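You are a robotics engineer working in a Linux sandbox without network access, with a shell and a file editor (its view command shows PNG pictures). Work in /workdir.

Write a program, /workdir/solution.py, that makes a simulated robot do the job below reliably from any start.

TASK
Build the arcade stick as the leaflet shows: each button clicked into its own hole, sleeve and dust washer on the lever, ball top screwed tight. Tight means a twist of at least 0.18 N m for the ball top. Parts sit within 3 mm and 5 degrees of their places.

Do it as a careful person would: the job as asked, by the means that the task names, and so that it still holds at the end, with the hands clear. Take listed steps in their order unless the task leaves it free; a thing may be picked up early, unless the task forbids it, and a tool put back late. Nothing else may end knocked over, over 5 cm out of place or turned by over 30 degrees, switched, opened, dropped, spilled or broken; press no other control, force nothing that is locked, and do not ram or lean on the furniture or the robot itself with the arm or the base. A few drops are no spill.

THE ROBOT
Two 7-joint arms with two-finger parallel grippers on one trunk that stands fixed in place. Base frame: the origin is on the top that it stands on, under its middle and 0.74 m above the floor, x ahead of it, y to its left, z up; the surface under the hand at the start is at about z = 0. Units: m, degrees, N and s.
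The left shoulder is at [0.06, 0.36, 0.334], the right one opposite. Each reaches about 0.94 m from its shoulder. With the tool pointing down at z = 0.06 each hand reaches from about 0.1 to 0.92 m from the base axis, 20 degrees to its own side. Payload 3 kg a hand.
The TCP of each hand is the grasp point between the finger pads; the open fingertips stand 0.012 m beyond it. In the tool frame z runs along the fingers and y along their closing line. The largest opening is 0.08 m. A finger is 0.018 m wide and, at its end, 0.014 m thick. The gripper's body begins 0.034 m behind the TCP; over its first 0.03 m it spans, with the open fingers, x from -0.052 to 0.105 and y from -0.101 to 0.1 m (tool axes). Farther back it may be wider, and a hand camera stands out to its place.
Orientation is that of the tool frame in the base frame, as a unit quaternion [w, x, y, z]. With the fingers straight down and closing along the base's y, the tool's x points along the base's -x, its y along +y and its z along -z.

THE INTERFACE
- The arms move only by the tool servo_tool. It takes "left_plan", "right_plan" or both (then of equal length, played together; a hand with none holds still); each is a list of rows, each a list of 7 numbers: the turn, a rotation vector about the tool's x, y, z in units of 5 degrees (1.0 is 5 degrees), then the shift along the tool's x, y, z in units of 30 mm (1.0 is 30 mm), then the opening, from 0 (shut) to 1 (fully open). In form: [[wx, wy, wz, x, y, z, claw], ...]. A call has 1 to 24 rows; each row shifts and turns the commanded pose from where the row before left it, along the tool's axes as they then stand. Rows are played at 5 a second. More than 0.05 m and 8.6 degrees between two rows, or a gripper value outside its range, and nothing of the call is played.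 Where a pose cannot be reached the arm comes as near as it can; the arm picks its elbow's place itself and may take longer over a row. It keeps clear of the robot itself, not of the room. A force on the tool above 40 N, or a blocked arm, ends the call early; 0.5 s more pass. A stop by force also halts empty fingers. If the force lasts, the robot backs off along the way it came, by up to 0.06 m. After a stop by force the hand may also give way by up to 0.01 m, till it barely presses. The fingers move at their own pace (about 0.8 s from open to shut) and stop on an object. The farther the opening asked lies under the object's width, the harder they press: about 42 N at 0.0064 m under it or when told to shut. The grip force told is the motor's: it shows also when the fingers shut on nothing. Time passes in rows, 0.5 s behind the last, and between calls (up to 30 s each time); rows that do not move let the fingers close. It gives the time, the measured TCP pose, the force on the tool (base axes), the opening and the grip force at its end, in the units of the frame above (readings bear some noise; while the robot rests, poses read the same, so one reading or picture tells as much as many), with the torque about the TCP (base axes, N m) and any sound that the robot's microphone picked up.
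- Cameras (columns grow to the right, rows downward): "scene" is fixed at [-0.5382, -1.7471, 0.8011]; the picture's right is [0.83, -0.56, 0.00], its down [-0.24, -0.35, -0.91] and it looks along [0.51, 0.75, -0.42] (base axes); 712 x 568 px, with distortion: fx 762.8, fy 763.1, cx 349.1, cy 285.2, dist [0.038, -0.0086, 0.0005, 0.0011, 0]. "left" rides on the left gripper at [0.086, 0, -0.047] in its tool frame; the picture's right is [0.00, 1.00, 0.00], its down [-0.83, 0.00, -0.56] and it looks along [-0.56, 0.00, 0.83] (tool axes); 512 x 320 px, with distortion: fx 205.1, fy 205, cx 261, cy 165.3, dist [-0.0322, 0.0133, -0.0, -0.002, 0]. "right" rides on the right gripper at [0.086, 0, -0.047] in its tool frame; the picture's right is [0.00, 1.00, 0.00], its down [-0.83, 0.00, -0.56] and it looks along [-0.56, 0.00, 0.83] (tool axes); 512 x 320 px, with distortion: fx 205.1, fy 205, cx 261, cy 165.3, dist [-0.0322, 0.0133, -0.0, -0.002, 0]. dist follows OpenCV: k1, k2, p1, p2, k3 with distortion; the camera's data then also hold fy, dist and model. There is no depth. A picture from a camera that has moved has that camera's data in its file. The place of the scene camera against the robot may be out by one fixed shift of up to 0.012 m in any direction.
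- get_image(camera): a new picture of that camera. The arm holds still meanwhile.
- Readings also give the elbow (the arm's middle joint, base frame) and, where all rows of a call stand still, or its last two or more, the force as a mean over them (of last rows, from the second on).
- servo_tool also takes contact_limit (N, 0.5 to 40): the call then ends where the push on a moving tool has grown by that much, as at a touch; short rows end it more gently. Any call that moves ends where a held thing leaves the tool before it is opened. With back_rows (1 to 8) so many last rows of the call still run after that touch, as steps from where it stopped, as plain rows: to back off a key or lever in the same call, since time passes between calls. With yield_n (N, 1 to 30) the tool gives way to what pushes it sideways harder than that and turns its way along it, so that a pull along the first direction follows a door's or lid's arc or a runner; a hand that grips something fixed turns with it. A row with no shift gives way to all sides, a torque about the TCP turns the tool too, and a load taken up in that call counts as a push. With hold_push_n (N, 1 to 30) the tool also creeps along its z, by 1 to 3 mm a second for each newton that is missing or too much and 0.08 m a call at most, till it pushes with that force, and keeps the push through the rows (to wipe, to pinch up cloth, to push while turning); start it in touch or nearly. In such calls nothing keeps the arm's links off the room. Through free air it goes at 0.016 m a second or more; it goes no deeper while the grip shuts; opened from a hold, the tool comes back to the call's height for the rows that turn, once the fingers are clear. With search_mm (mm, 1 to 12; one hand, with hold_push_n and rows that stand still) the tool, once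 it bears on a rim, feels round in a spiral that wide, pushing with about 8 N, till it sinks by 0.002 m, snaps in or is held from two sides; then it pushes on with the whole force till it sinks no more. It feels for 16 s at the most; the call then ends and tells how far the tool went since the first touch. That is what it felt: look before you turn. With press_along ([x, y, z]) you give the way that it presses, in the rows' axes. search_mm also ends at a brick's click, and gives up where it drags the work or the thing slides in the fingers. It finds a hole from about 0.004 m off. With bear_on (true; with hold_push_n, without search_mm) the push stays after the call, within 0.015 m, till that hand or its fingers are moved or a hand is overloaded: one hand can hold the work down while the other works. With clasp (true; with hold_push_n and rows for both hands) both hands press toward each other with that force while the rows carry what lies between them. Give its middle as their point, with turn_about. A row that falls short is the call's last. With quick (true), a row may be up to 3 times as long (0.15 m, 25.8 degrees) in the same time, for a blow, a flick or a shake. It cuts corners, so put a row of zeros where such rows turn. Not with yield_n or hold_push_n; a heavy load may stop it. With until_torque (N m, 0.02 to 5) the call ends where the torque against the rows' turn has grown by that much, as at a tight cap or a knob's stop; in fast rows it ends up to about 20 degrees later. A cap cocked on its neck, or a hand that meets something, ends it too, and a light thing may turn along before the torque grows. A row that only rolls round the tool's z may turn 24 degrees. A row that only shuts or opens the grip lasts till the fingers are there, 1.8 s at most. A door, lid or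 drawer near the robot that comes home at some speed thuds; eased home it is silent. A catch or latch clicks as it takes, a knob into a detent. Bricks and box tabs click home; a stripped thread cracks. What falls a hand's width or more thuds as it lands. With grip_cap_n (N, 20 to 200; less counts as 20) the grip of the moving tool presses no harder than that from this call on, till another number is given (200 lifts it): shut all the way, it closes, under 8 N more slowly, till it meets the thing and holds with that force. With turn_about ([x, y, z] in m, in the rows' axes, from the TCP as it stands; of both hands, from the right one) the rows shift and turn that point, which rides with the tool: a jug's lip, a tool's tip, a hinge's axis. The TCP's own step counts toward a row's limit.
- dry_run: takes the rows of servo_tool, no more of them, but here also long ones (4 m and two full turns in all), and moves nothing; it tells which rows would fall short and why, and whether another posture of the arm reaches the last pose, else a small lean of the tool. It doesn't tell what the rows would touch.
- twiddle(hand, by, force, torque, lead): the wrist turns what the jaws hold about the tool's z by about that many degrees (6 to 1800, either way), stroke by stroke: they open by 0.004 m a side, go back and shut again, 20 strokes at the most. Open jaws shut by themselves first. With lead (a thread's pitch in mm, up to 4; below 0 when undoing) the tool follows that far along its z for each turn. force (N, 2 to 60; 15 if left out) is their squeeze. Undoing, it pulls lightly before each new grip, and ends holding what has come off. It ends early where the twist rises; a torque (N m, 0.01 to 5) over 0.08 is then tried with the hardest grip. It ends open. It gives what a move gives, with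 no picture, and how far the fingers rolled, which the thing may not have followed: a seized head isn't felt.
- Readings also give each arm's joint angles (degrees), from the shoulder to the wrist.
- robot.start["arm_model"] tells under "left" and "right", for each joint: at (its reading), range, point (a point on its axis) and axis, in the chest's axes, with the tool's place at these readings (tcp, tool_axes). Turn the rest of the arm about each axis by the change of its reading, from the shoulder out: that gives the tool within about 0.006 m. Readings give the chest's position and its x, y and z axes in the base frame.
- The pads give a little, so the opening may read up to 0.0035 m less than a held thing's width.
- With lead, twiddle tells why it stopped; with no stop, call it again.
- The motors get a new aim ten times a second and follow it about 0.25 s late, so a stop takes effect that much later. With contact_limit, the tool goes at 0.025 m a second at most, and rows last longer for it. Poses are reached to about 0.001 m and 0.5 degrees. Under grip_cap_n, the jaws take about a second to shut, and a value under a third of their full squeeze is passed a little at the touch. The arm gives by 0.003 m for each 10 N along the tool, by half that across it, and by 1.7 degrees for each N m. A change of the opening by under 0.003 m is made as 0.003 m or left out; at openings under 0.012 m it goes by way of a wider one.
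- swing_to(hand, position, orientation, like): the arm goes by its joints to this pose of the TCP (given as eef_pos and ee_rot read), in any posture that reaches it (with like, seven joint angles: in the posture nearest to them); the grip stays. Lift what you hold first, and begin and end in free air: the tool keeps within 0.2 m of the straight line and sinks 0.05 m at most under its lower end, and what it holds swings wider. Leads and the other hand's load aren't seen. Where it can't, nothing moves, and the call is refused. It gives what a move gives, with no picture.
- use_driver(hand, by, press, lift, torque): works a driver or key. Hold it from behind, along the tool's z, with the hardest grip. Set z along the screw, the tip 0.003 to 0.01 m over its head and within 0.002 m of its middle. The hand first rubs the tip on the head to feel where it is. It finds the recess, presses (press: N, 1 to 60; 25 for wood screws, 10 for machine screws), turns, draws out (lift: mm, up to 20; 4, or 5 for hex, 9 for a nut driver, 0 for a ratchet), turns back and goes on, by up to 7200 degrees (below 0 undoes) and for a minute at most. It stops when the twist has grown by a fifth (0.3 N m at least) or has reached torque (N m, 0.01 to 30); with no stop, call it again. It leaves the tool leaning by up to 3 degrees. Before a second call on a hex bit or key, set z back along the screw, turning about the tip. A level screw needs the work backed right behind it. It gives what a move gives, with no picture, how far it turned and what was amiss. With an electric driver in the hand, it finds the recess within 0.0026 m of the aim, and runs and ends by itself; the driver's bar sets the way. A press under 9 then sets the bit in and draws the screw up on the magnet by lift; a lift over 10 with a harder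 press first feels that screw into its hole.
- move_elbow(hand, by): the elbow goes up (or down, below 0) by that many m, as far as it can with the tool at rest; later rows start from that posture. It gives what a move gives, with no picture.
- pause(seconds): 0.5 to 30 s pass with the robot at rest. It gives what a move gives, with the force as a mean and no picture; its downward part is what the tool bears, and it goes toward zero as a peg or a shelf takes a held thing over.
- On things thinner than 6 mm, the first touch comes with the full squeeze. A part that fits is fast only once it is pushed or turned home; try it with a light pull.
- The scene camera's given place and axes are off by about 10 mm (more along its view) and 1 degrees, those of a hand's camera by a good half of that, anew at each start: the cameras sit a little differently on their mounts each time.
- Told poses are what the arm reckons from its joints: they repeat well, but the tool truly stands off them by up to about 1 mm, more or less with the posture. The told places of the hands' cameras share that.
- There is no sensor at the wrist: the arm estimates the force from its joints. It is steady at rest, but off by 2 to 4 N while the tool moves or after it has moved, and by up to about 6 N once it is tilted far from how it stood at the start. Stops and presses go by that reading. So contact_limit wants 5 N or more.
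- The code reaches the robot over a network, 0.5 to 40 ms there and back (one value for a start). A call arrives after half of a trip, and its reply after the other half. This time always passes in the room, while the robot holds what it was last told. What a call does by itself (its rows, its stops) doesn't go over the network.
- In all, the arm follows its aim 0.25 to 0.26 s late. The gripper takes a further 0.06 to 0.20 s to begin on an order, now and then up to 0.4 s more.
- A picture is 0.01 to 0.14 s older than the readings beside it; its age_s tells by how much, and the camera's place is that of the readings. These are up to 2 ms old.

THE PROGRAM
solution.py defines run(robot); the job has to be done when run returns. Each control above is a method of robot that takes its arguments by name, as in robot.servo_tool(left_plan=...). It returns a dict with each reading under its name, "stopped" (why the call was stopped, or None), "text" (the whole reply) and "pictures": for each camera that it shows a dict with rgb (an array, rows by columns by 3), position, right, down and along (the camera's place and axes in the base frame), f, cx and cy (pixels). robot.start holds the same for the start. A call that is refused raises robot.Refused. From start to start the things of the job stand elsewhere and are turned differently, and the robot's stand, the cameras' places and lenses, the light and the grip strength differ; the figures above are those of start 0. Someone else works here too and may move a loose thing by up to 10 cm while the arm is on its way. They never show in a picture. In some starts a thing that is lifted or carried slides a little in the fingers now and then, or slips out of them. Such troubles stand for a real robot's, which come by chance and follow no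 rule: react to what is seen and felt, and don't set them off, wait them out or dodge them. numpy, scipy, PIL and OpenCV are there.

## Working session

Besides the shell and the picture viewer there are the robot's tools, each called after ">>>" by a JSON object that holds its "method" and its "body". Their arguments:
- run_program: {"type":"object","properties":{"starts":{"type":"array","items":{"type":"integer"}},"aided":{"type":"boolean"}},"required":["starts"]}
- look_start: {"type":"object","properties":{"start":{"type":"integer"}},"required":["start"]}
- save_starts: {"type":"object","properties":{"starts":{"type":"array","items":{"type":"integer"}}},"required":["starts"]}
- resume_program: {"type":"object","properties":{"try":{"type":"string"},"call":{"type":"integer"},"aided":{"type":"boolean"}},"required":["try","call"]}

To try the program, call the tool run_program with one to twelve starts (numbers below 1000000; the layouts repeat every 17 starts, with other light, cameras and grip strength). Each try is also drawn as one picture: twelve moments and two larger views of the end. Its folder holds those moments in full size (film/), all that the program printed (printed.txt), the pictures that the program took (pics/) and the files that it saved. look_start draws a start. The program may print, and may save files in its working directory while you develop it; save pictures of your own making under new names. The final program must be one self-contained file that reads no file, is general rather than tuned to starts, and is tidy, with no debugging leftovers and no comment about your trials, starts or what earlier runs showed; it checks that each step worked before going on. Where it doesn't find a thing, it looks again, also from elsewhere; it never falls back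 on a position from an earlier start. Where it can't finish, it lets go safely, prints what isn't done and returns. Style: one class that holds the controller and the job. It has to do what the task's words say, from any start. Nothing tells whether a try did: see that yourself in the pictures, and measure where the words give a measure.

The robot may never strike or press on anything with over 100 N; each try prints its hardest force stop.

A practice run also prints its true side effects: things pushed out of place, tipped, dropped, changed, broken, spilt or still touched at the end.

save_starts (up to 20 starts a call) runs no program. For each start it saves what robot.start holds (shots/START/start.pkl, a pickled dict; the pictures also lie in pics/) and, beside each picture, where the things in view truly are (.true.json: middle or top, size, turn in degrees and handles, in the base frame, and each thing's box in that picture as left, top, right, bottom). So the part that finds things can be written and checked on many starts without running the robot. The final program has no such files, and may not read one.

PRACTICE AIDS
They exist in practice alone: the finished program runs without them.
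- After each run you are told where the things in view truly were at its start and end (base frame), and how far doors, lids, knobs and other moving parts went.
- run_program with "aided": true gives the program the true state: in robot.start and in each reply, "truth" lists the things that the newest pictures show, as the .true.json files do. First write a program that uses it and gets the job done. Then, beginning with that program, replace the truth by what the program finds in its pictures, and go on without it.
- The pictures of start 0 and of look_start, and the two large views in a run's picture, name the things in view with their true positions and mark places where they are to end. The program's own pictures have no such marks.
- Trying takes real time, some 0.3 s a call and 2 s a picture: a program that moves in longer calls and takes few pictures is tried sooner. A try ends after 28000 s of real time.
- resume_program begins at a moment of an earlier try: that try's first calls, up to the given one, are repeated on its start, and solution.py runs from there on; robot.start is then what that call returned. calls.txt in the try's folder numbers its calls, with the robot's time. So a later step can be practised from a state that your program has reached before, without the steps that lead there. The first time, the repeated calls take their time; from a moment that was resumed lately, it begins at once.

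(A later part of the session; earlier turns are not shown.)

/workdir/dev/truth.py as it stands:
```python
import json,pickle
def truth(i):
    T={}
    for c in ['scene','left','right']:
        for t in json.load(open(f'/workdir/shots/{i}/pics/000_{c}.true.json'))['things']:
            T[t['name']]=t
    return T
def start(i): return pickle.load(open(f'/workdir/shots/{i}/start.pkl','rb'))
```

```bash
cd /workdir && cat src/5_case.py src/6_room.py src/7_parts.py src/8_survey.py
```

```text
    # Finding the case

    def case_marks(self, view, case):
        """The white rings on the panel, as far as no button and no held part hides them."""
        spokes = np.tile(circle(40), (len(RINGS), 1))
        rings = np.repeat(RINGS, 40, 0)
        points = rings * [1, 1, 0] + rings[:, 2:] * spokes
        sight = np.linalg.inv(case)[:3, 3] - points
        free = np.ones(len(points), bool)
        for name, (radius, height) in product(HOLES, ((0.0175, 0.0035), (0.013, 0.009))):
            if name in self.done:
                free &= length((points + sight * height / sight[:, 2:])[:, :2] - HOLES[name]) > radius
        for *centre, radius in self.load[view.hand]:
            centre = carry(np.linalg.inv(self.eye(view) @ case) @ view.tool, centre)
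            free &= length(np.cross(centre - points, unit(sight))) > radius
        return points[free], np.cross(UP, spokes[free]), lambda pixels, _: sample(view.lines, pixels) / 2.5

    def pad_marks(self, view, _):
        """The edges of the black pads on the grey fingers."""
        edges = np.linspace(PAD_EDGE[:-1], PAD_EDGE[1:], 16)[3:-3].reshape(-1, 3) + (0, view.width / 2, 0)
        tangents = np.tile(unit(np.diff(PAD_EDGE, axis=0)), (10, 1))
        grey = blur(view.image.mean(2), 0.6)
        return (np.r_[edges, edges * (1, -1, 1)], np.r_[tangents, tangents * (-1, 1, -1)],
                lambda pixels, out: (sample(grey, pixels + out) - sample(grey, pixels - out)) / 15)

    def fit_case(self, view, guess, give, reaches):
        """The case's pose near the guess, or None if the picture doesn't bear it out."""
        def place(state, view):
            return np.linalg.inv(self.eye(view)) @ nudged(guess, state)

        state, met = self.align([view], [(place, self.case_marks)],
                                give * np.array([1, 1, 1, FIXED, FIXED, 5]), reaches)
        return nudged(guess, state) if met[0] > 0.5 else None

    def sight_case(self, view):
        """The case's pose as this one picture has it, or None."""
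        guess = self.spot([view], "case", CASE - 0.008, PANEL)[0]
        lines = blur(np.clip(view.lines, -3, 8), 0.8)
        shifts = lattice(*[np.arange(-0.024, 0.025, 0.002)] * 2, 0).reshape(-1, 1, 3)
        best = -np.inf
        for flip, turn, rise in product((0, 180), np.arange(-6, 7, 1.5), (-0.008, 0, 0.008)):
            trial = guess @ pose(rise * UP, flip + turn)
            points = self.case_marks(view, np.linalg.inv(self.eye(view)) @ trial)[0][::2]
            pixels = self.pixels(view, carry(trial, points) + shifts)
            scores = (sample(lines, pixels) * self.shown(view, pixels)).mean(1)
            if scores.max() > best:
                best, case = scores.max(), shifted(trial, shifts[scores.argmax(), 0])
        return self.fit_case(view, case, 0.01, (3, 2, 1.5))

    def calibrate(self, views, sightings):
        """Finds how a camera sits on its mount, and the case, from views of the case and the pads."""
        def place(state, view):
            return np.linalg.inv(self.eye(view, state[:6])) @ nudged(case, state[6:])

        def pads(state, view):
            return np.linalg.inv(self.eye(view, state[:6])) @ view.told @ rig

        rig = np.mean([np.linalg.inv(view.told) @ view.tool for view in views], 0)
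        case = shifted(sightings[-1], (PANEL - sightings[-1][2, 3]) * UP)
        give = np.array([0.008] * 3 + [0.01] * 3 + [0.02, 0.02, 2e-4, FIXED, FIXED, 0.05])
        slopes = np.concatenate([np.c_[
            view.told[:3, :3], np.cross(view.told[:3, :3].T, case[:3, 3] - view.told[:3, 3]).T,
            -np.eye(3), np.zeros((3, 3))] for view in views]) * give / 0.001
        gaps = np.concatenate([case[:3, 3] - seen[:3, 3] for seen in sightings]) / 0.001
        state = give * np.linalg.solve(slopes.T @ slopes + np.eye(12), slopes.T @ gaps)
        state, met = self.align(views, [(place, self.case_marks), (pads, self.pad_marks)], give,
                                (6, 3, 2, 1.5), state)
        return state[:6], nudged(case, state[6:]), met[:len(views)]

    # Finding what is in the way

    def leaflet_marks(self, view, _):
        """The rim of a white leaflet."""
        def respond(pixels, out):
            return 25 * np.min([sample(paper, pixels - inner * out) - sample(paper, pixels + outer * out)
                                for inner, outer in ((0.75, 0.75), (1.5, 3))], 0)

        paper = blur(view.image[..., 2] / view.image.mean(), 0.5)
        corners = np.array([(1, 1, 0), (1, -1, 0), (-1, -1, 0), (-1, 1, 0), (1, 1, 0)]) * LEAFLET
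        rim = np.linspace(corners[:-1], corners[1:], 22)[1:-1].reshape(-1, 3)
        return rim, np.tile(unit(np.diff(corners, axis=0)), (20, 1)), respond

    def find_leaflets(self, views):
        """The poses of the leaflets that face the robot."""
        def place(state, view):
            return np.linalg.inv(self.eye(view)) @ nudged(plate, state)

        cell, rises = 0.004, np.linspace(-1, 1, 9)
        xs, ys = np.arange(0.2, 0.8, cell), np.arange(-1.5, 0.8, cell)
        height = -LEAFLET[0] * np.sin(np.radians(LEAFLET_PITCH))
        papers = [cv2.morphologyEx(blur(view.image[..., 2] / view.image.mean(), 0.5),
                                   cv2.MORPH_CLOSE, np.ones((3, 3))) for view in views]
        slopes = np.zeros((len(rises), 2, len(xs), len(ys)))
        for slope, rise in zip(slopes, rises):
            count = 0.5
            for view, paper in zip(views, papers):
                pixels = self.pixels(view, lattice(xs, ys, height * (1 + rise)))
                seen = self.shown(view, pixels)
                slope += np.clip(np.gradient(blur(sample(paper, pixels), 0.8)), -0.05, 0.05) * seen
                count = count + seen
            slope /= 0.05 * count
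        marks = [(k, side, 1, -side) for k in range(len(rises)) for side in (-1, 1)] + [
            (k, side, 0, -rises[k]) for k in (0, -1) for side in np.linspace(-0.9, 0.9, 10)]
        yaws = np.arange(-20, 21, 2)
        scores = np.zeros((len(yaws), len(xs), len(ys)))
        for (score, yaw), (k, side, axis, sign) in product(zip(scores, yaws), marks):
            offset = carry(pose(yaw=yaw, pitch=LEAFLET_PITCH), LEAFLET * (rises[k], side, 0))[:2]
            score += sign * np.roll(slopes[k, axis], -np.round(offset / cell).astype(int), (0, 1))
        leaflets = []
        while scores.max() > 0.37 * len(marks):
            turn, x, y = np.unravel_index(scores.argmax(), scores.shape)
            plate = pose((xs[x], ys[y], height), yaws[turn], LEAFLET_PITCH)
            state, _ = self.align(views, [(place, self.leaflet_marks)],
                                  np.array([0.01, 0.01, FIXED, FIXED, FIXED, 0.03]), (4, 2))
            leaflets.append(nudged(plate, state))
            scores[..., np.abs(ys - ys[y]) < 2 * LEAFLET[1] - 0.02] = 0
        return leaflets

    def map_room(self, views):
        """Replaces the first, cautious idea of the room by what the views show."""
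        self.leaflets = self.find_leaflets(views)
        self.scenery = []
        for plate in self.leaflets:
            prop = plate @ pose(pitch=-LEAFLET_PITCH) @ pose((0.06, 0, -plate[2, 3]))
            self.scenery += [prism(plate, LEAFLET), prism(prop, (0.06, 0.15, plate[2, 3] + 0.01))]
        points = lattice(np.arange(0.14, WALLS[0], 0.005), np.arange(-1, WALLS[1], 0.005), 0)
        wood, desk = (self.gather(views, points, [view.like(kind) for view in views])[0]
                      for kind in ("wood", "desk"))
        bare = wood + desk * (desk[12:60].sum(0) > 0.3 * wood[12:60].sum(0))
        lined, _ = self.gather(views, points, [
            cv2.dilate(length(view.vivid - blur(view.vivid, 3)), np.ones((3, 3))) for view in views])
        known = [prism(self.case, CASE)] + [
            prism(plate @ pose(pitch=-LEAFLET_PITCH) @ pose((0.2, 0, 0)), (0.28, LEAFLET[1], 1))
            for plate in self.leaflets] + self.find_block(views)
        self.bare = points[::6, ::6][cv2.erode(bare * (lined < 30), np.ones((13, 13)))[::6, ::6] > 0.7]
        strange = (bare < 0.25) & (points[..., 0] > 0.2) & (prism_distance(points, known).min(-1) > 0.01)
        strange = cv2.morphologyEx(strange.astype(np.uint8), cv2.MORPH_OPEN, np.ones((11, 11)))
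        for first in range(0, len(points), 8):
            band = strange[first:first + 8]
            for y, x, across, deep, _ in cv2.connectedComponentsWithStats(band)[2][1:]:
                near, far = points[first + x, y], points[first + x + deep - 1, y + across - 1]
                height = np.interp(far[0], (0.55, 0.63), (0.07, 0.29))
                self.scenery.append(prism(pose((near + far) / 2), (far - near) / 2 + (0.003, 0.003, height)))

    def find_block(self, views):
        """Notes where the peg block stands, if the views show it."""
        middle, score = self.spot(views, "block", BLOCK, BLOCK[2])
        self.block = [prism(shifted(middle, -BLOCK[2] * UP), BLOCK)] + [
            prism(middle @ pose((x, 0, 0)), (0.008, 0.008, 0.017), 0.008) for x in (-0.07, 0.07)]
        self.block *= bool(score > 0.3)
        return self.block

    # Finding the parts

    def likeness(self, view, name):
        """For each pixel, from 0 to 1, how well it has the colour of the named thing."""
        if name in COLOURS:
            hue, spread, least = COLOURS[name]
            off = ((view.hue - hue + 180) % 360 - 180) / spread
            return (np.clip(1 - off ** 4, 0, 1) * ramp(view.saturation, least, least + 0.14)
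                    * ramp(view.value, 0.1, 0.2))
        if name in ("wood", "desk"):
            wooden = (np.abs(view.hue - 36) < 12) & (view.saturation > 0.14) & (view.saturation < 0.55)
            return (wooden if name == "wood" else view.saturation <= 0.14) * ramp(view.value, 0.6, 0.8)
        grey = ramp(view.saturation, 0.26, 0.14)
        return grey * (ramp(view.value, 0.3, 0.6) if name == "white" else ramp(view.value, 1.3, 0.9))

    def part_marks(self, name, view, part):
        """A part's outline against its background."""
        def respond(pixels, out):
            inner, outer = sample(view.vivid, pixels - out), sample(view.vivid, pixels + out)
            contrast = length(inner - outer) / (length(inner + outer).mean(1)[:, None] + 100)
            crest = contrast >= np.maximum(np.roll(contrast, 1, 1), np.roll(contrast, -1, 1))
            within = np.max([sample(like, pixels - k * out) for k in (1, 3)], 0)
            beyond = sample(like, pixels + 2 * out)
            return 10 * np.tanh(6 * contrast) * crest * (0.15 + within) * (1 - 0.8 * beyond)

        like, points = view.like(name), surface(name)
        sunk = self.hidden(view, carry(self.eye(view) @ part, points) - 0.003 * UP)
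        points = points if sunk.mean() > 0.9 else points[~sunk]
        flat = project(view, carry(part, points))
        flat = (flat - flat.mean(0)) @ np.linalg.inv(np.linalg.cholesky(np.cov(flat.T) + 1e-6 * np.eye(2))).T
        sector = (np.arctan2(flat[:, 1], flat[:, 0]) * 20 / np.pi % 40).astype(int)
        order = np.argsort(sector + length(flat) / 100)
        points = points[order[np.diff(sector[order], append=99) > 0]]
        return points, unit(np.roll(points, -1, 0) - np.roll(points, 1, 0)), respond

    def fit_part(self, name, views, guess, give, reaches=(6, 3, 2.5)):
        """A part's pose near the guess, and how well each view bears it out.

        give is how far it may be shifted along its own axes and turned about them.
        """
        def place(state, view):
            return np.linalg.inv(self.eye(view)) @ guess @ nudged(np.eye(4), state)

        state, met = self.align(views, [(place, partial(self.part_marks, name))],
                                np.maximum(np.r_[give, np.zeros(6 - len(give))], FIXED), reaches)
        return guess @ nudged(np.eye(4), state), met

    def candidates(self, name, views):
        """The likeliest places of a loose part, best first: blobs of its colour and size."""
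        shape, sizes = SHAPES[name], 2.5 * 1.4 ** np.arange(8)
        blobs = []
        for view in views:
            like = view.like(name)
            if name in ("white", "washer"):
                like = like * (ramp(view.value, 0.5, 1.7) if name == "white" else ramp(view.value, 0.1, 0.35))
            rows, columns = np.indices(like.shape)
            sights = np.stack([columns, rows, np.ones_like(rows)], -1) @ np.linalg.inv(view.lens).T
            eye = self.eye(view)
            size = (shape.size * view.lens[0, 0] * np.maximum(-sights @ eye[2, :3], 0.1)
                    / (eye[2, 3] - 0.03) * np.sqrt(length(sights)))
            steps = np.clip(np.log(size / sizes[0]) / np.log(1.4), 0, len(sizes) - 1).round()
            blob = np.zeros_like(like)
            for step in np.unique(steps).astype(int):
                soft = blur(like, 0.3 * sizes[step])
                around = np.sort([np.roll(soft, offset, (0, 1)) for offset in
                                  (1.7 * sizes[step] * circle(8)[:, :2]).round().astype(int)], 0)
                blob += (steps == step) * (blur(like, 0.6 * sizes[step]) - around[5:].mean(0))
            blobs.append(np.maximum(blob, 0))
        points = lattice(np.arange(-0.05, WALLS[0], 0.004), np.arange(-1, WALLS[1], 0.004), 0)
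        from_case = prism_distance(points + 0.01 * UP, [prism(self.case, CASE)])[..., 0]
        layers = [points + (height + PANEL * (from_case < 0))[..., None] * UP
                  for height in (0.004, 0.016, 0.026)]
        scores = np.array([mean * count / (count + 1.0) for mean, count in
                           (self.gather(views, layer, blobs) for layer in layers)])
        scores *= ramp(from_case, 0.8, 0.25) * (prism_distance(points, self.scenery).min(-1) > -0.01)
        if name == "sleeve" and "ball" in self.parts:
            scores *= length((points - self.parts["ball"][:3, 3])[..., :2]) > 0.022
        found = []
        while len(found) < 3 and scores.max() > 0.05:
            layer, x, y = np.unravel_index(scores.argmax(), scores.shape)
            found.append(layers[layer][x, y])
            scores[:, length(points - points[x, y]) < 0.04] = 0
        return found

    # Looking round

    def find_case(self):
        """Looks for the case from above, first where it was last seen."""
        places = [(0.33, y, 0) for y in (-0.3, 0.05, -0.6, 0.35, -0.15)]
        if self.case is not None:
            places.insert(0, self.case[:3, 3])
        for place in places:
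            hand = self.hand_for(place)
            case = self.sight_case(self.look(hand, place, 0.28 if place[2] else 0.5, 0, 30))
            if case is not None:
                self.case = shifted(case, (PANEL - case[2, 3]) * UP)
                return
        raise RuntimeError("the case can't be found")

    def sweep(self, hand):
        """Wide views of the table on this hand's side of the case."""
        side = 1 if hand == "left" else -1
        y = self.case[1, 3] + 0.2 * side
        return [self.look(hand, (x, y, 0), distance, yaw * side, tilt) for x, distance, yaw, tilt
                in ((0.25, 0.42, 0, 34), (0.48, 0.5, 0, 10), (0.48, 0.48, -90, 34))]

    def tour(self, hand):
        """Calibrates a hand's camera on the case; returns the wide views taken on the way."""
        for _ in range(4):
            wide = self.sweep(hand)
            near = [self.look(hand, self.case[:3, 3], 0.26, yaw, tilt)
                    for yaw, tilt in ((-70, 10), (0, 30), (70, 10), (0, -5))]
            sightings = [(view, self.sight_case(view)) for view in wide + near]
            sightings = [(view, case) for view, case in sightings if case is not None]
            if len(sightings) >= 4:
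                mount, case, met = self.calibrate(*zip(*sightings))
                if met.min() > 0.3 and met.mean() > 0.6:
                    self.mount[hand], self.case = mount, case
                    return [self.develop(view) for view in wide]
            self.find_case()
        raise RuntimeError(f"the {hand} camera doesn't show the case plainly")

    def survey(self):
        """Finds the case, how the cameras sit, what is in the way and where the parts are."""
        for hand in HANDS:
            tool = self.tool(hand)
            self.move(hand, shifted(tool, max(0.4 - tool[2, 3], 0.01) * UP))
        self.find_case()
        views = self.tour("right") + self.tour("left")
        self.map_room(views)
        self.spot_parts(views)
        return True

    def spot_parts(self, views):
        """Notes for each loose part where the views suggest that it is."""
        for name in reversed([name for name in SHAPES if name not in self.done]):
            self.hints[name] = self.candidates(name, views)
            self.parts.pop(name, None)
            if self.hints[name]:
                self.parts[name] = self.fit_part(name, views, pose(self.hints[name][0]),
                                                 [0.01] * 3 + [FIXED] * 3, (4, 2, 1.5))[0]

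    def hand_for(self, place):
        """The hand that is at ease at a place; one that is already at work is preferred."""
        def unease(hand):
            reach = length((place - self.shoulder[hand])[:2])
            return (np.interp(reach, (0.13, 0.25, 0.45, 0.65, 0.95), (0.7, 0.15, 0, 0.15, 0.7))
                    + 0.1 * self.parked(hand) + 0.05 * self.mishaps * self.random.random())

        return min(HANDS, key=unease) if self.held is None else self.held.hand

    def locate(self, name):
        """Finds a part's pose from close by, searching the table if it isn't where it was."""
        for again in (False, True):
            if again:
                self.find_case()
                self.spot_parts(self.sweep("right") + self.sweep("left"))
            known = [self.parts.pop(name)[:3, 3]] if name in self.parts else []
            for place in known + self.hints.pop(name, []):
                hand = self.hand_for(place)
                yaw = bearing(place - self.shoulder[hand]) + self.random.uniform(-20, 20)
                views = [self.look(hand, place, 0.2, yaw + turn, -2, name) for turn in (-55, 55)]
                part = self.recognise(name, views, place)
                if part is None or lean(part[:3, 2]) > 15 and not (again or self.mishaps):
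                    continue
                self.parts[name] = part
                if name == "ball":
                    views += [self.look(hand, part[:3, 3], 0.2, yaw + turn, tilt, name)
                              for turn, tilt in ((130, -15), (0, 80), (-130, -15))]
                    self.parts[name] = self.find_bore(part, views)
                return
        raise RuntimeError("it can't be found")

    def support(self, place):
        """The height of what lies under a place."""
        tops = [prism(shifted(self.case, -PANEL * UP), CASE)] + self.block[:1]
        return max([0] + [top[14] for top in tops if prism_distance(place * [1, 1, 0], [top]) < 0])

    def recognise(self, name, views, expected):
        """A part's pose in close views, or None. It is tried in each way that it can lie."""
        shape, best, score = SHAPES[name], None, 0.5
        places = [expected] + self.candidates(name, views)
        for (tilt, height), place in product(shape.rests + ((0, shape.seat),), places):
            floor, lying = self.support(place), 0 < tilt < 180
            if (tilt, height) not in shape.rests and floor < 0.9 * PANEL:
                continue
            for yaw in range(0, 360, 45 if lying else 360):
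                part = pose((*place[:2], floor + height), yaw, tilt)
                part, met = self.fit_part(name, views, part, [*level(part, 0.01) + 0.002, 0.5 * lying,
                                                              0.05 * lying], (9, 5, 3, 2.5))
                if not lying and abs(part[2, 3] - floor - height) < 0.005:
                    part[2, 3] = floor + height
                    part, met = self.fit_part(name, views, part, level(part, 0.01), (3, 2.5))
                merit = met.mean() - 0.08 * bool(tilt) - ramp(abs(part[2, 3] - floor - height), 0.003, 0.05)
                if name == "sleeve" and lying:
                    # A plug looks the same, but a lead of its colour runs on from one end.
                    merit -= self.gather(views, carry(part, [[-0.026 * UP, 0.026 * UP]]),
                                         [view.like(name) for view in views])[0].max() ** 2 / 2
                if merit > score:
                    best, score = part, merit
                if score > 0.75:
                    return best
        return best

    def find_bore(self, ball, views):
        """The ball's pose with its foot at the dark bore; unseen, that is taken to be underneath."""
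        spokes = unit(self.random.normal(size=(90, 90, 3)))
        points = ball[:3, 3] + BALL.foot * spokes
        dark, seen = 0, 0.3
        for view in views:
            red = blur(view.image[..., 0], 0.5) + 10
            hollow = blur(1 - red / cv2.morphologyEx(red, cv2.MORPH_CLOSE, np.ones((11, 11))), 0.8)
            pixels = self.pixels(view, points)
            weight = self.shown(view, pixels) * ramp(
                (spokes * unit(self.eye(view)[:3, 3] - points)).sum(-1), 0.2, 0.6)
            dark, seen = dark + weight * sample(hollow, pixels), seen + weight
        scores = (dark / seen).ravel()
        self.bore = scores.max()
        if scores.max() > 0.25:
            self.balked = 0
            return facing(-spokes.reshape(-1, 3)[scores.argmax()], ball[:3, 3])
        if self.balked > 1:
            self.balked = 1
            return pose(ball[:3, 3], self.random.uniform(0, 360), 90)
        return ball
```

```bash
cd /workdir && cat src/9_job.py
```

```text
    # Planning

    def seat(self, name):
        """A part's pose in the finished stick."""
        return self.case @ pose((*HOLES.get(name, LEVER), SHAPES[name].seat))

    def choose(self, hand, ways, name, opening, extra=0):
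        """The plan for the best of these ways; those near a way that has failed are shunned."""
        ways, obstacles = np.array(ways), self.obstacles(but=name)
        extra = extra + np.zeros(len(ways))
        for tried in self.tried:
            apart = length(((ways[:, -1] - tried.way[-1]) * [1.5, 1.5, 4, 60]).reshape(-1, 16))
            extra += 6 * np.exp(-apart ** 2) * (tried.hand == hand)
        gaps = self.room(carry(ways[:, -1], HAND_BALLS[:, :3]), obstacles) - HAND_BALLS[:, 3]
        least = extra + cramp(gaps.min(1))
        likely = np.argsort(least)[:np.clip(np.isfinite(least).sum(), 1, 150)]
        costs, joints = self.rate(hand, ways[likely], obstacles, opening)
        costs += extra[likely] + length(joints - self.joints(hand)) / 400
        best = costs.argmin()
        return SimpleNamespace(hand=hand, cost=costs[best], way=ways[likely[best]], joints=joints[best],
                               opening=opening)

    def plan_grasp(self, hand, name, yaws, tilts, grip):
        """The best way down to a loose part, to meet it with that point of the tool."""
        shape, part = SHAPES[name], self.parts[name]
        target, axis = carry(part, shape.hold * UP), part[:3, 2]
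        tools = np.array([hand_pose(target, bearing(axis) + yaw, tilt) @ pose(-grip)
                          for yaw, tilt in product(yaws, tilts)])
        lowest = carry(tools, [(-0.009, 0, FINGERTIP), (0.009, 0, FINGERTIP)])[..., 2].min(1)
        tools[:, 2, 3] += np.maximum(self.support(part[:3, 3]) + 0.002 - lowest, 0)
        lifted = shifted(tools, 0.025 * UP)
        ways = np.stack([lifted @ pose(-0.025 * UP), lifted, tools], 1)
        extra = lean(-tools[:, :3, 2]) / 30 + 10 * np.abs(tools[:, :3, 1] @ axis) + 150 * length(grip[:2])
        extra += lean(-axis @ tools[:, :3, :3]) / 3 * (lean(axis) > 15)
        extra += 4 * self.blocked(ways[:, 0], part[:3, 3], name)
        return self.choose(hand, ways, name, min(2 * (shape.radius + abs(grip[1])) + GAPE, OPENING), extra)

    def plan_insertion(self, hand, name, held=None):
        """The best way to bring a part to its seat that is held like this, or squarely."""
        shape = SHAPES[name]
        held = pose((GROOVE + shape.hold) * UP, 0, 180) if held is None else held
        ways = [[self.seat(name) @ pose(rise * UP, yaw) @ np.linalg.inv(held)
                 for rise in (shape.entry + 0.02, shape.drop)] for yaw in range(0, 360, 10)]
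        slant = lean(-held[:3, 2])
        if name == "ball":
            ways = [way + [way[-1] @ pose(yaw=turn) for turn in range(25, STROKE + 1, 25)] for way in ways]
            return self.choose(hand, ways, name, shape.release, 0 if slant < 3 else np.inf)
        ways += [[above, shifted(below, rise * UP)] for rise in (0.004, 0.008) for above, below in ways]
        return self.choose(hand, ways, name, shape.release, slant / 10 + np.repeat((0, 1.5, 5), 36))

    def plan_staging(self, name):
        """The best way to stand the held part on a free spot, or at least to turn it toward that."""
        shape = SHAPES[name]
        reach = length((self.bare[:, None] - list(self.shoulder.values()))[..., :2])
        room = prism_distance(self.bare + 0.02 * UP, self.stand + self.obstacles(but=name)).min(1)
        strain = (((reach - 0.5) / 0.25) ** 4).sum(1) + 8 * ramp(room, 0.09, 0.02) ** 2
        ways, extra = [], []
        for tilt in np.unique(np.outer((-1, 1), (0, shape.totter / 2, shape.totter, 75, 95))):
            depth = -carry(pose(pitch=tilt), surface(name))[:, 2].min()
            for spot, yaw in product(np.argsort(strain)[:8], range(0, 360, 30)):
                tool = pose(self.bare[spot] + depth * UP, yaw, tilt) @ np.linalg.inv(self.held.part)
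                tool[2, 3] = max(tool[2, 3], FINGERTIP + 0.004)
                ways.append([shifted(tool, 0.05 * UP), tool])
                extra.append(strain[spot] + abs(tilt) / 4)
        return self.choose(self.held.hand, ways, name, shape.release, np.array(extra))

    def plan_taking(self, name):
        """The grasp from which a part gets most easily to its seat."""
        easiest = cheapest(self.plan_insertion(hand, name) for hand in HANDS).cost
        plans, fallen = [], lean(self.parts[name][:3, 2]) > 15
        for tilt in TILTS:
            for hand in HANDS:
                plan = self.plan_grasp(hand, name, range(0, 360, 10), [tilt], GROOVE * UP)
                onward = np.inf
                if np.isfinite(plan.cost) and not fallen:
                    held = between_pads(SHAPES[name], plan.way[-1], self.parts[name])
                    onward = self.plan_insertion(hand, name, held).cost
                plan.rough = onward >= easiest + DETOUR
                plan.cost += DETOUR if plan.rough else onward - easiest
                plans.append(plan)
            if cheapest(plans).cost < min(abs(tilt) / 8 + 1, DETOUR):
                break
        if cheapest(plans).cost > 2.5 * DETOUR:
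            for hand, grip in product(HANDS, CORNERS):
                plan = self.plan_grasp(hand, name, range(0, 360, 4), TILTS + (-9, 9), grip)
                plan.rough, plan.cost = True, plan.cost + (1 + 2 * fallen) * DETOUR
                plans.append(plan)
        return cheapest(plans)

    # Handling a part

    def approach(self, plan):
        """Brings the tool to the start of a plan's way and checks that it can go on from there."""
        if not np.isfinite(plan.cost):
            raise RuntimeError("no arm can get there")
        self.tried.append(plan)
        if self.held is None:
            self.grip(plan.hand, plan.opening)
        self.park(OTHER[plan.hand])
        self.swing(plan.hand, plan.joints)
        rows = self.rows(plan.hand, plan.way[1:], 1, 90)
        if f"{plan.hand} hand would fall short" in self.act("dry_run", **{f"{plan.hand}_plan": rows.tolist()}):
            raise RuntimeError(f"the {plan.hand} arm would fall short")

    def take(self, name, rough=False):
        """Picks a loose part up."""
        plan = self.plan_taking(name)
        hand, expected = plan.hand, self.parts[name]
        self.approach(plan)
        part, met = self.fit_part(name, [self.picture(hand)], expected, level(expected, 0.002))
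        if met[0] < 0.3 and not rough:
            self.tried.pop()
            raise RuntimeError("it isn't where it was")
        above, lifted, grasp = shifted(plan.way, (part - expected)[:3, 3] * [1, 1, 0])
        self.parts[name] = part
        if self.glide(hand, lifted, grasp, pace=0.004, contact_limit=9):
            raise RuntimeError("the fingers met something on their way down")
        self.move(hand, grasp, within=0.001)
        if part[2, 3] - self.support(part[:3, 3]) < 0.005:
            self.feel(hand, shifted(grasp, -0.006 * UP), 5, pace=0.0006)
        self.grip(hand, 0)
        if not self.holds(hand):
            self.grip(hand, plan.opening)
            raise RuntimeError("the fingers didn't close on it")
        self.hold(hand, name, self.parts.pop(name), rough or plan.rough)
        self.tried.pop()
        self.move(hand, lifted, above, pace=0.008)

    def holds(self, hand):
        return self.width(hand) > 0.001

    def hold(self, hand, name, part, rough):
        """Notes how a part lies in a hand; a rough hold is good only for setting it down."""
        shape = SHAPES[name]
        part = between_pads(shape, self.tool(hand), part)
        rough |= not -0.005 < self.width(hand) - 2 * shape.radius < 0.001
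        self.held = SimpleNamespace(hand=hand, name=name, part=part, rough=rough)
        self.load[hand] = np.array([(*carry(part, height * UP), shape.radius)
                                    for height in (0, shape.radius - shape.foot)])

    def check_hold(self, name, view):
        """Follows a part that has slid in the fingers; returns whether it has stayed put."""
        expected = view.tool @ self.held.part
        fits = [self.fit_part(name, [view], shifted(expected, slide * self.eye(view)[:3, 1]),
                              [0.002, 0.001, 0.002], (8, 4, 2.5)) for slide in np.linspace(-0.008, 0.008, 5)]
        part, met = max(fits, key=lambda fit: fit[1][0] - 8 * length((fit[0] - expected)[:3, 3]))
        before, after = (self.pixels(view, carry(either, surface(name))) for either in (expected, part))
        if met[0] > 0.35 and length(after - before).mean() < 4:
            return True
        self.hold(view.hand, name, part, rough=name != "washer" or met[0] < 0.35)
        return False

    def check_case(self, view):
        """Follows the case; where it has been moved, the step has to begin anew."""
        case = self.fit_case(view, self.case, 0.002, (6, 3, 2, 1.5))
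        if case is None:
            self.tried.clear()
            self.find_case()
            raise RuntimeError("the case isn't where it was")
        self.case = case

    def check_seat(self, name, view):
        """Checks that a picture shows a part in its place."""
        part, met = self.fit_part(name, [view], self.seat(name), [0.001, 0.001, 0.002])
        if met[0] < 0.3 or length((part - self.seat(name))[:3, 3]) > 0.004:
            self.placed = False
            raise RuntimeError("it isn't seen in its place")

    def release(self, name):
        hand = self.held.hand
        part = self.tool(hand) @ self.held.part
        self.held, self.load[hand] = None, np.zeros((0, 4))
        self.parts[name] = pose((*part[:2, 3], self.support(part[:3, 3]) + SHAPES[name].foot))
        self.grip(hand, SHAPES[name].release)
        self.move(hand, shifted(self.tool(hand), 0.04 * UP), pace=0.01)

    def set_down(self, name):
        """Stands the held part on a free spot, to be taken anew from there."""
        plan = self.plan_staging(name)
        self.approach(plan)
        early = self.feel(plan.hand, shifted(plan.way[-1], 0.008 * UP), 7, pace=0.004)
        if early > 0.01:
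            self.bare = self.bare[length((self.bare - plan.way[-1, :3, 3])[:, :2]) > 0.06]
            raise RuntimeError("something lies on the spot")
        if early < 0.002:
            self.feel(plan.hand, shifted(plan.way[-1], -0.004 * UP), 5, pace=0.0008)
        self.tried.pop()
        self.release(name)

    def insert(self, name):
        """Lowers the held part into its hole or onto the lever, and lets go of it there."""
        hand, shape = self.held.hand, SHAPES[name]
        plan = self.plan_insertion(hand, name, self.held.part)
        if plan.cost >= cheapest(self.plan_insertion(side, name) for side in HANDS).cost + 2 * DETOUR:
            self.held.rough = True
            return
        drop = ((plan.way[1] @ self.held.part) - self.seat(name))[2, 3]
        self.approach(plan)
        view = self.picture(hand)
        self.check_case(view)
        if not self.check_hold(name, view):
            self.tried.pop()
            return
        seated = shifted(plan.way[0], (self.seat(name) - plan.way[0] @ self.held.part)[:3, 3])
        self.held.rough = True
        if not self.lower(name, seated, drop):
            self.balked += 1
            raise RuntimeError("it doesn't go in")
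        if name == "ball":
            self.start_thread(hand)
        self.tried.pop()
        self.placed = True
        self.release(name)

    def lower(self, name, seated, drop):
        """Feels the held part's way down; where it meets a rim, it is also tried farther along the pads."""
        hand, shape = self.held.hand, SHAPES[name]
        for side in (0, 1, -1):
            aim = shifted(seated, side * 0.004 * unit(np.cross(seated[:3, 1], UP)))
            self.move(hand, shifted(self.tool(hand), 0.003 * abs(side) * UP),
                      shifted(aim, (shape.entry + 0.004) * UP), pace=0.006, within=0.0008)
            short = self.feel(hand, shifted(aim, drop * UP), 7)
            if drop + short > shape.caught and name not in HOLES:
                self.play(hand, np.zeros((3, 7)), hold_push_n=6, search_mm=4, press_along=(-aim[2, :3]).tolist())
            if self.tool(hand)[2, 3] - aim[2, 3] < shape.caught:
                return True
        return False

    def start_thread(self, hand):
        """Gives the ball top its first turn and tries with a light pull whether it has caught."""
        self.roll(hand, STROKE, hold_push_n=5)
        height = self.tool(hand)[2, 3]
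        self.play(hand, [[0, 0, 0, 0, 0, -0.04, 0]] * 4)
        if self.tool(hand)[2, 3] - height > 0.0025:
            self.balked += 1
            raise RuntimeError("the thread hasn't caught")
        self.play(hand, [[0, 0, 0, 0, 0, 0.04, 0]] * 3)
        self.turned = STROKE

    # Fastening a part

    def hover(self, name, plan):
        """Brings the empty hand over a part in the case; returns the plan's way as the case is now."""
        planned = self.seat(name)
        self.approach(plan)
        self.check_case(self.picture(plan.hand))
        self.parts[name] = self.seat(name)
        return shifted(plan.way, (self.seat(name) - planned)[:3, 3])

    def press(self, name):
        """Pushes a part home with the fingertips: a button until it clicks, the washer until it is flat."""
        shape = SHAPES[name]
        top = carry(self.seat(name), shape.top * UP)
        options = list(product(range(0, 360, 15), (0, 12, -12, 24) if name in HOLES else (0,)))
        ways = [[hand_pose(top + rise * UP, yaw, tilt) @ pose(-FINGERTIP * UP) for rise in (0.045, 0)]
                for yaw, tilt in options]
        plan = cheapest(self.choose(hand, ways, name, shape.straddle,
                                    np.abs(options)[:, 1] / 8 + self.parked(hand)) for hand in HANDS)
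        hand, (above, goal) = plan.hand, self.hover(name, plan)
        self.feel(hand, shifted(goal, 0.005 * UP), 7, pace=0.004)
        for force in shape.push:
            proud = self.feel(hand, shifted(goal, -0.012 * UP), force, pace=0.001) - 0.012
            if "snap" in self.sounds or abs(proud) > 0.007:
                break
        self.move(hand, above, pace=0.01)
        if "snap" in self.sounds:
            return
        if proud > 0.002:
            self.balked += 1
            if self.balked % 2 == 0:
                self.placed, self.parts[name] = False, shifted(self.seat(name), (proud - 0.002) * UP)
                self.take(name, rough=True)
            raise RuntimeError("it sits askew and doesn't go down")
        self.check_seat(name, self.picture(hand))

    def screw(self, name):
        """Turns the ball top, stroke by stroke, until it withstands more than the twist that is tight."""
        plan = cheapest(self.plan_insertion(hand, name) for hand in HANDS)
        hand, (above, start, *_) = plan.hand, self.hover(name, plan)
        if self.feel(hand, start, 9, pace=0.004) > 0.003:
            raise RuntimeError("the fingers met something on their way down")
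        idle = []
        while self.turned < 2 * THREAD:
            steps = 10 if self.turned >= THREAD else 1
            self.grip(hand, 0)
            if abs(self.width(hand) - 2 * BALL.radius) > 0.005:
                self.placed = False
                self.grip(hand, BALL.release)
                raise RuntimeError("it has left the lever")
            twists = [self.roll(hand, STROKE / steps) for _ in range(steps)]
            self.turned += STROKE
            self.grip(hand, BALL.release)
            idle += [self.roll(hand, -STROKE / steps) for _ in range(steps)]
            twist = np.mean(twists) - np.mean(idle)
            if steps > 1 and twist > 1.2 * TIGHT:
                self.move(hand, shifted(above, 0.01 * UP), pace=0.01)
                self.check_seat(name, self.picture(hand))
                print(f"The ball top is tightened with about {twist:.2f} N m.")
                return
            self.move(hand, shifted(start, -BALL.drop * min(self.turned / THREAD, 1) * UP))
        raise RuntimeError("it doesn't get tight")

    # The job

    def advance(self, name):
        """Does the next thing that a part needs; returns whether it is fast in its place now."""
        if self.placed:
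            if name == "ball":
                self.screw(name)
            elif name == "sleeve":
                place = self.seat(name)[:3, 3]
                view = self.look(self.hand_for(place), place, 0.18, 0, 0, name)
                self.check_case(view)
                self.check_seat(name, view)
            else:
                self.press(name)
            return True
        if self.held is None:
            self.locate(name)
            offset = (self.parts[name] - self.seat(name))[:3, 3]
            self.placed = length(offset[:2]) < 0.005 and offset[2] < SHAPES[name].proud
            if not self.placed:
                self.take(name)
        elif self.held.rough:
            self.set_down(name)
        else:
            self.insert(name)
        return False

    def back_off(self):
        """After a mishap: takes the hands up from the work and notes if a part was lost."""
        for hand in HANDS:
            if self.tool(hand)[2, 3] < 0.12:
                self.glide(hand, shifted(self.tool(hand), 0.035 * UP), pace=0.004, contact_limit=12)
        if self.held is not None:
            self.act("pause", seconds=1)
            if not self.holds(self.held.hand):
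                self.release(self.held.name)
        if self.mishaps % 3 == 0:
            self.find_case()

    def withdraw(self):
        """Puts down what is still held and takes the hands clear of the work."""
        if self.held is not None:
            self.set_down(self.held.name)
        for hand in sorted(HANDS, key=lambda hand: -self.tool(hand)[2, 3]):
            self.park(hand)
        return True

    def persist(self, label, step):
        """Repeats a step until it is through, backing off after mishaps; returns whether it got there."""
        self.tried, self.sounds, self.placed = [], "", False
        self.mishaps = self.balked = handled = 0
        for _ in range(40):
            try:
                if handled < self.mishaps:
                    handled = self.mishaps
                    self.back_off()
                if step():
                    return True
            except (RuntimeError, self.robot.Refused) as trouble:
                print(f"{label}: {trouble}")
                self.mishaps += 1
                if self.mishaps == 10:
                    break
        return False

    def build(self):
        if self.persist("survey", self.survey):
            for name in SHAPES:
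                if not self.persist(name, partial(self.advance, name)):
                    break
                self.done.append(name)
        self.persist("withdrawing", self.withdraw)
        missing = [name for name in SHAPES if name not in self.done]
        print(f"Not fitted: {', '.join(missing)}." if missing else "The arcade stick is built.")


def run(robot):
    ArcadeStickBuilder(robot).build()
```

```bash
cd /workdir && cat dev/hook.py dev/build.sh dev/ov.sh dev/lg.sh dev/sub.py dev/state.py dev/off.py dev/smoke.py
```

```text
# ---------------- development hooks ----------------
import pickle as _pk, time as _tm, traceback as _tb
np.set_printoptions(suppress=True, precision=4, linewidth=220)
_log = open("log.txt", "w")
_print=print
def log(*a): _print(*a, file=_log, flush=True)
_B = ArcadeStickBuilder
_act, _pic = _B.act, _B.picture
_B.ncall = 0; _B.npic = 0
def _act2(self, control, **k):
    self.ncall += 1
    if self.readings.get('time',0)>1600: raise TimeoutError
    t0=_tm.time()
    try:
        r = _act(self, control, **k)
    except self.robot.Refused as e:
        self.ncall -= 1; log("  REFUSED %.1fs"%(_tm.time()-t0), control, str(e)[:200], np.round(k.get("like", 0)), np.round(k.get("position", 0), 3)); raise
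    if control == "dry_run":
        if any("would fall" in a for a in r): log("  DRY", r["text"][:200])
    elif control != "get_image":
        h = k.get("hand") or ("left" if "left_plan" in k else "right")
        ex = {a: v for a, v in r.items() if not a.startswith(("left_", "right_", "chest", "left joints", "right joints")) and a not in ("time", "text", "pictures", "truth", "stops so far") and v}
        op = {a: v for a, v in k.items() if a not in ("hand", "position", "orientation", "like") and "plan" not in a}
        if control == "swing_to": op = "dq %.0f" % np.abs(self.joints(h) - k["like"]).max(), self.joints(h).round().tolist()
        log(f"  #{self.ncall} t={r.get('time', 0):.1f} {control[:5]} {h[0]} n{len(k.get(h + '_plan', []))}", self.tool(h)[:3, 3], "w", self.width(h), "F", np.array(self.readings[h+"_ft_force"]), "T", self.readings[h + "_ft_torque"], op or "", ex or "")
    return r
def _pic2(self, hand):
    v = _pic(self, hand)
    v.truth = self.readings.get("truth"); v.n = self.npic; self.npic += 1
    v.tag = "/".join(f.name for f in _tb.extract_stack()[:-1] if f.name not in ("new", "look"))[-28:]
    d = {k: getattr(v, k) for k in ("hand", "rgb", "told", "lens", "distortion", "tool", "width", "joints", "truth", "n", "tag")}
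    d["state"] = _pk.dumps({k: getattr(self, k, None) for k in ("mount", "case", "parts", "done", "scenery", "leaflets", "block", "bare", "white", "held", "load", "opening", "hints")})
    with open("views.pkl", "ab") as f: _pk.dump(d, f)
    log(f"  #{self.ncall} PIC {v.n} {hand} {v.tag}")
    return v
_B.act, _B.picture = _act2, _pic2
def _short(n): return {'shaft':'sleeve','dust':'washer','arcade':'case'}.get(n.split()[0],n.split()[0])
def tru(b,name):
    for t in b.readings.get('truth') or []:
        if _short(t['name'])==name and any(k in t['name'] for k in('button','ball','washer','sleeve','case')):
            return f"TRUE {t['centre']} tilt {t.get('tilt')} yaw {t.get('yaw')} z {t.get('foot_top_z')}"
    return ''
def _wrap(fn,after):
    old=getattr(_B,fn)
    def new(self,*a,**k):
        t=_tm.process_time(); r=old(self,*a,**k); s=after(self,r,*a,**k)
        if s is not None: log(f"{fn} [{_tm.process_time()-t:.1f}s]",*s)
        return r
    setattr(_B,fn,new)
_wrap('fit_part',lambda s,r,n,v,g,*a,**k:_fits.append(r) if a[1:]==((8,4,2.5),) else (n,len(v),r[0][:3,3],'d',((r[0]-g)[:3,3]*1e3).round(1),'lean %.0f'%lean(r[0][:3,2]),'met',r[1].round(2),tru(s,n)))
_wrap('fit_case',lambda s,r,v,g,gv,*a:None if gv>.005 and r is not None else('NONE',) if r is None else (r[:3,3],'%.2f'%bearing(r[:3,0]),'d',((r-g)[:3,3]*1e3).round(1),tru(s,'case')))
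_wrap('calibrate',lambda s,r,*a:(r[0],r[1][:3,3],r[2].round(2)))
_wrap('plan_taking',lambda s,r,*a:(r.hand,'rough'*bool(r.rough),'roll %.0f'%np.degrees(np.arcsin(r.way[-1][2,1])),'%.1f'%r.cost,'yaw %.0f tilt %.0f'%(bearing(r.way[-1][:3,1])-90,np.degrees(np.arcsin(r.way[-1][2,0]))),r.joints.round()))
_wrap('find_bore',lambda s,r,*a:(s.bore,r[:3,2],lean(r[:3,2]),tru(s,'ball')))
_wrap('recognise',lambda s,r,n,*a:(n,None if r is None else (r[:3,3],r[:3,2]),tru(s,n)))
_wrap('route',lambda s,r,*a:(len(r),) if len(r)>1 else None)
_fits=[]
def _inhand(s,r,n,v):
    e=v.tool@s.held.part; p,m=max(_fits,key=lambda f:f[1][0]-8*length((f[0]-e)[:3,3])) if _fits else (e,[0]); _fits.clear()
    t=[t for t in v.truth or [] if _short(t['name'])==n and 'plug' not in t['name'] and 'lead' not in t['name']]
    tr=(carry(np.linalg.inv(v.tool),np.add(t[0]['centre'],(0,0,.0088*(n in HOLES))))*1e3).round(1) if t else ''
    return n,r,'held',(s.held.part[:3,3]*1e3).round(1),'fit',((np.linalg.inv(v.tool)@p)[:3,3]*1e3).round(1),'%.2f'%m[0],'slant %.0f'%lean(-s.held.part[:3,2]),'true',tr,t and t[0].get('tilt'),'w',v.width,'grip',s.readings[v.hand+'_grip_force']
_wrap('check_hold',_inhand)
_print=print
def print(*a): log('SAY',*a)
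_inst=_B.persist
def _inst2(s,n,f): log('=====',n,'call',s.ncall,'pic',s.npic,'t',s.readings.get('time')); return _inst(s,n,f)
_B.persist=_inst2
def run(robot):
    t0=_tm.time(); b=ArcadeStickBuilder(robot)
    try: b.build()
    except Exception: log(_tb.format_exc()); _print('EXC')
    _print('real %.0f'%(_tm.time()-t0),'done',len(b.done))
#!/bin/bash
# usage: build.sh [extra dev files]; none -> clean final program
cd /workdir; cat src/*.py "$@" > solution.py; python3 -m py_compile solution.py && wc -l solution.py
#!/bin/bash
# overview of runs
for d in /workdir/runs/$1*; do echo "## $(basename $d)"; grep -h "^SAY" $d/log.txt | cut -c5-110 | uniq -c | sed 's/^ *//'; done
#!/bin/bash
# lg.sh RUNGLOB : compact log
f=$(ls -d /workdir/runs/$1* | tail -1)/log.txt
grep -v "swing\|PIC\|^route\|^fit_part [^ ]* [a-z]* [2-9]" $f | sed "s/stopped in row \([0-9]*\) ([a-z]* hand): the force on the tool changed by as much as was[^\"]*/TOUCH row \1/; s/  */ /g; s/'//g; s/ t=[0-9.]*//; s/ T \[[^]]*\]//; s/, press_along: \[[^]]*\]//; s/array//g" | grep -v REFUSED | sed 's/{contact_limit: \([0-9]*\)}/cl\1/; s/, stopped in row.*//; s/ yaw [-0-9.]* z .*//; s/ \[[0-9.]*s\]//' | cut -c1-${2:-220}
import os; os.chdir('/workdir')
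def sub(f,a,b,n=1):
    import glob
    f=glob.glob(f'src/{f}*.py')[0] if '/' not in f else f
    s=open(f).read(); assert a in s,(f,a); open(f,'w').write(s.replace(a,b,n))
def method(f,name,new):
    """replace a whole method"""
    import glob,re
    f=glob.glob(f'src/{f}*.py')[0]; s=open(f).read()
    a=s.index(f'    def {name}('); m=re.search(r'\n(    def |    # |def )',s[a+5:]); b=a+5+m.start()+1 if m else len(s)
    open(f,'w').write(s[:a]+(new.strip('\n')+'\n\n' if new else '')+s[b:])
"""state.py RUN PIC -> dev/st.py with restore(b); prints the call number"""
import sys,re,base64; sys.path.insert(0,'/workdir/dev')
from vs import views
run,k=sys.argv[1],int(sys.argv[2]); v=views(run)[k]
open('/workdir/dev/st.py','w').write(f"import base64 as _b64\ndef restore(b):\n    b.__dict__.update(_pk.loads(_b64.b64decode({base64.b64encode(v.state)!r})))\n    b.act('pause',seconds=.5)\n")
print([l for l in open(f'/workdir/runs/{run}/log.txt') if f' PIC {k} ' in l])
"""offline harness"""
import sys,glob,time,os,pickle; sys.path.insert(0,'/workdir/dev')
from truth import *
from vs import views,save
exec(compile(''.join(open(f).read() for f in sorted(glob.glob('/workdir/src/*.py'))),'/workdir/solution.py','exec'))
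np.set_printoptions(suppress=True,precision=2,linewidth=200)
SURV={i:(f'010_start{i}' if i<11 else f'011_start{i}' if i!=15 else '009_start15') for i in range(17)}
def short(n): return {'shaft':'sleeve','dust':'washer'}.get(n.split()[0],n.split()[0])
def things(V):
    T={}
    for v in V:
        for t in v.truth or []: T[t['name']]=t
    return T
def partsof(T): return {short(n):t for n,t in T.items() if any(k in n for k in('button','ball','washer','sleeve'))}
def yawof(M): return np.degrees(np.arctan2(M[1,0],M[0,0]))
def new():
    b=ArcadeStickBuilder(SimpleNamespace(start=start(2))); return b
def load(i,cal=True):
    b=new(); V=views(SURV[i])
    if cal:
        b.mount,b.case=pickle.load(open(f'/workdir/dev/cal/{i}.pkl','rb')); b.calibrated=set(HANDS)
    for v in V: b.develop(v)
    return b,V,things(V)
def truepose(n,t):
    return pose(np.array(t['centre'])+[0,0,{'sleeve':0,'washer':0,'ball':-.0005}.get(n,.0258-.017)])
def overlay(b,n,v,F,size=256,half=None):
    c=b.pixels(v,F[:3,3]); pts=b.part_marks(n,v,np.linalg.inv(b.eye(v))@F)[0]; u=b.pixels(v,carry(F,pts))
    c=(u.max(0)+u.min(0))/2; half=half or abs(u-c).max()*1.4+2; k=size/2/half
    im=cv2.warpAffine(np.clip(v.image,0,255).astype(np.uint8),np.array([[k,0,size/2-k*c[0]],[0,k,size/2-k*c[1]]]),(size,size),flags=cv2.INTER_CUBIC)
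    for p,s in zip(u,b.shown(v,u)): cv2.circle(im,tuple(((p-c)*k+size/2).round().astype(int)),1,(0,255,0) if s else (255,0,255),-1)
    return im
def loadrun(run):
    """builder with the run's last state and its views (developed on demand with dev(k))"""
    b=new(); V=views(run)
    def dev(k):
        for a,x in pickle.loads(V[k].state).items(): setattr(b,a,x)
        return b.develop(SimpleNamespace(**vars(V[k])))
    return b,V,dev
def trueof(v,n):
    t=partsof(things([v])).get(n); return t and truepose(n,t)
"""runs the real perception on stored pictures of one whole job, in order of their tags"""
from off import *
b=new(); V=views('023_start103'); tags=[v.tag for v in V]
def feed(idx):
    it=iter(idx)
    b.look=b.picture=lambda *a,**k:b.develop(SimpleNamespace(**vars(V[next(it)])))
b.move=lambda *a,**k:0
feed(range(15)); b.survey(); T=partsof(things(V[:15]))
print('survey',{n:round(float(length((b.parts[n]-truepose(n,T[n]))[:2,3]))*1e3,1) for n in b.parts})
mount=dict(b.mount)
def at(k):
    for a,x in pickle.loads(V[k].state).items(): setattr(b,a,x)
    b.mount=mount
at(15); feed(range(15,20)); b.parts['pink']=truepose('pink',T['pink']); b.locate('pink')
at(95); feed(range(95,104)); b.parts['ball']=truepose('ball',T['ball']); b.locate('ball')
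for k,t in enumerate(tags):
    if t.endswith('insert') and k in range(90,104):
        at(k); feed([k]); v=b.picture(); b.check_case(v); print(b.held.name,b.check_hold(b.held.name,v),end=' ')
at(103); feed([103]); b.check_seat('ball',b.picture()); print('ok')
```

```bash
cd /workdir && cat dev/mock.py && time python3 dev/smoke.py && time python3 dev/mock.py '[16,4,9]'
```

```text
"""kinematics-only mock: python3 mock.py LAYOUTS [v]  (perception stubbed, planning real)"""
import sys,glob,time,os,pickle; sys.path.insert(0,'/workdir/dev'); os.chdir('/tmp')
import off
from truth import start
G={}; exec(compile(''.join(open(f).read() for f in sorted(glob.glob('/workdir/src/*.py'))+['/workdir/dev/hook.py']),'/workdir/solution.py','exec'),G)
P=print; globals().update({k:v for k,v in G.items() if not k.startswith('__') and k!='print'})
class Fake:
    class Refused(Exception): pass
    def __init__(s,i): s.start=start(i); s.start['pictures']={}
    def set(s,h,q):
        T=s.b.frames(h,q)[7]; return {h+'_joint angles':q,h+'_eef_pos':T[:3,3],h+'_ee_rot':Rotation.from_matrix(T[:3,:3]).as_quat(scalar_first=True),'stopped':None,'text':''}
    def swing_to(s,hand,position,orientation,like): return s.set(hand,np.array(like))
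    def dry_run(s,**k): return {}
    def pause(s,**k): return {'stopped':None}
    def servo_tool(s,**k):
        b=s.b; h='left' if 'left_plan' in k else 'right'; T=b.tool(h); q=b.joints(h); r=np.array(k[h+'_plan']); assert len(r)<=24
        pull=len(r)==4 and r[0,6]==0 and -.05<r[0,5]<0
        for w in r*(not pull):
            D=pose(w[3:6]*.03); D[:3,:3]=Rotation.from_rotvec(w[:3]*5,degrees=True).as_matrix(); T=T@D
            q=b.solve(h,T[None],q[None],5)[0][0]
        o=s.set(h,q); w=r[-1,6]*.08
        o[h+'_gripper_width']=w or 2*SHAPES[s.name].radius-.001; o['heard']='snap' if k.get('contact_limit',0)>15 else ''; o[h+'_ft_torque']=[0,0,.4*(w==0)]
        return o
def make(i):
    b0,V,T=off.load(i); f=f'/tmp/room{i}.pkl'
    if not os.path.exists(f):
        b0.map_room([V[k] for k in(1,2,3,8,9,10)]); pickle.dump({k:getattr(b0,k) for k in('scenery','leaflets','block','bare','case')},open(f,'wb'))
    r=Fake(i); b=r.b=ArcadeStickBuilder(r); b.__dict__.update(pickle.load(open(f,'rb')))
    for h in HANDS: b.readings.update(r.set(h,PARKED[h]))
    b.parts={n:off.truepose(n,t) for n,t in off.partsof(T).items()}
    b.picture=lambda h:SimpleNamespace(tool=b.tool(h),hand=h,truth=None,width=0)
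    b.fit_part=lambda n,v,g,*a,**k:(g,np.ones(len(v))); b.fit_case=lambda v,g,*a:g
    b.check_hold=lambda *a:True; b.find_bore=lambda p,v:p; b.find_case=lambda:0
    loc=b.locate
    def locate(n):
        r.name=n; p=r.p=b.parts.setdefault(n,getattr(r,"p",0)).copy(); b.recognise=lambda *a:p
        if p[2,3]<SHAPES[n].foot and p[2,2]>.9: p[2,3]=SHAPES[n].foot
        loc(n)
    b.locate=locate
    return b
def play(b,n):
    out=[]; ap=ArcadeStickBuilder.approach
    def approach(p):
        out.append('%s%s %.1f t%.0f r%.0f'%(sys._getframe(1).f_code.co_name[:2],p.hand[0].upper()+'f'*int(abs(p.joints[4])>100),p.cost,*np.degrees(np.arcsin(p.way[-1][2,:2])))); ap(b,p)
    b.approach=approach; G['print']=lambda *a:out.append('!'+a[0].split(':')[-1]) if 'N m' not in a[0] else 0
    if b.persist(n,partial(b.advance,n)): b.done.append(n)
    else: out=out[:6]+['FAIL']; b.held=None; b.load={h:np.zeros((0,4)) for h in HANDS}
    return out
if __name__=='__main__':
    for i in eval(sys.argv[1]):
        b=make(i); t0=time.time()
        for n in SHAPES:
            o=play(b,n)
            if len(sys.argv)>2 or any(x[:2] in('se','FA') or x[0]=='!' or float(x.split()[1])>8 for x in o): P(i,n,*o,sep=' | ')
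    P(time.time()-t0)
survey {'ball': 0.6, 'washer': 1.0, 'sleeve': 0.9, 'white': 0.5, 'orange': 0.7, 'blue': 1.2, 'yellow': 0.3, 'teal': 1.0, 'pink': 1.0}
washer True ball True ok
16 | orange | taRf 14.3 t-9 r0 | seR 0.9 t-9 r0 | taL 0.7 t-0 r0 | inL 2.3 t-0 r0 | hoL 0.4 t-0 r0
9 | orange | taL 7.4 t-26 r-0 | seL 0.6 t-26 r0 | taL 0.2 t-0 r-0 | inL 1.8 t-0 r0 | hoL 0.3 t-0 r0
11.477314710617065
real	0m21.187s
user	0m20.943s
sys	0m0.276s

real	0m39.488s
user	0m38.784s
sys	0m0.631s
```

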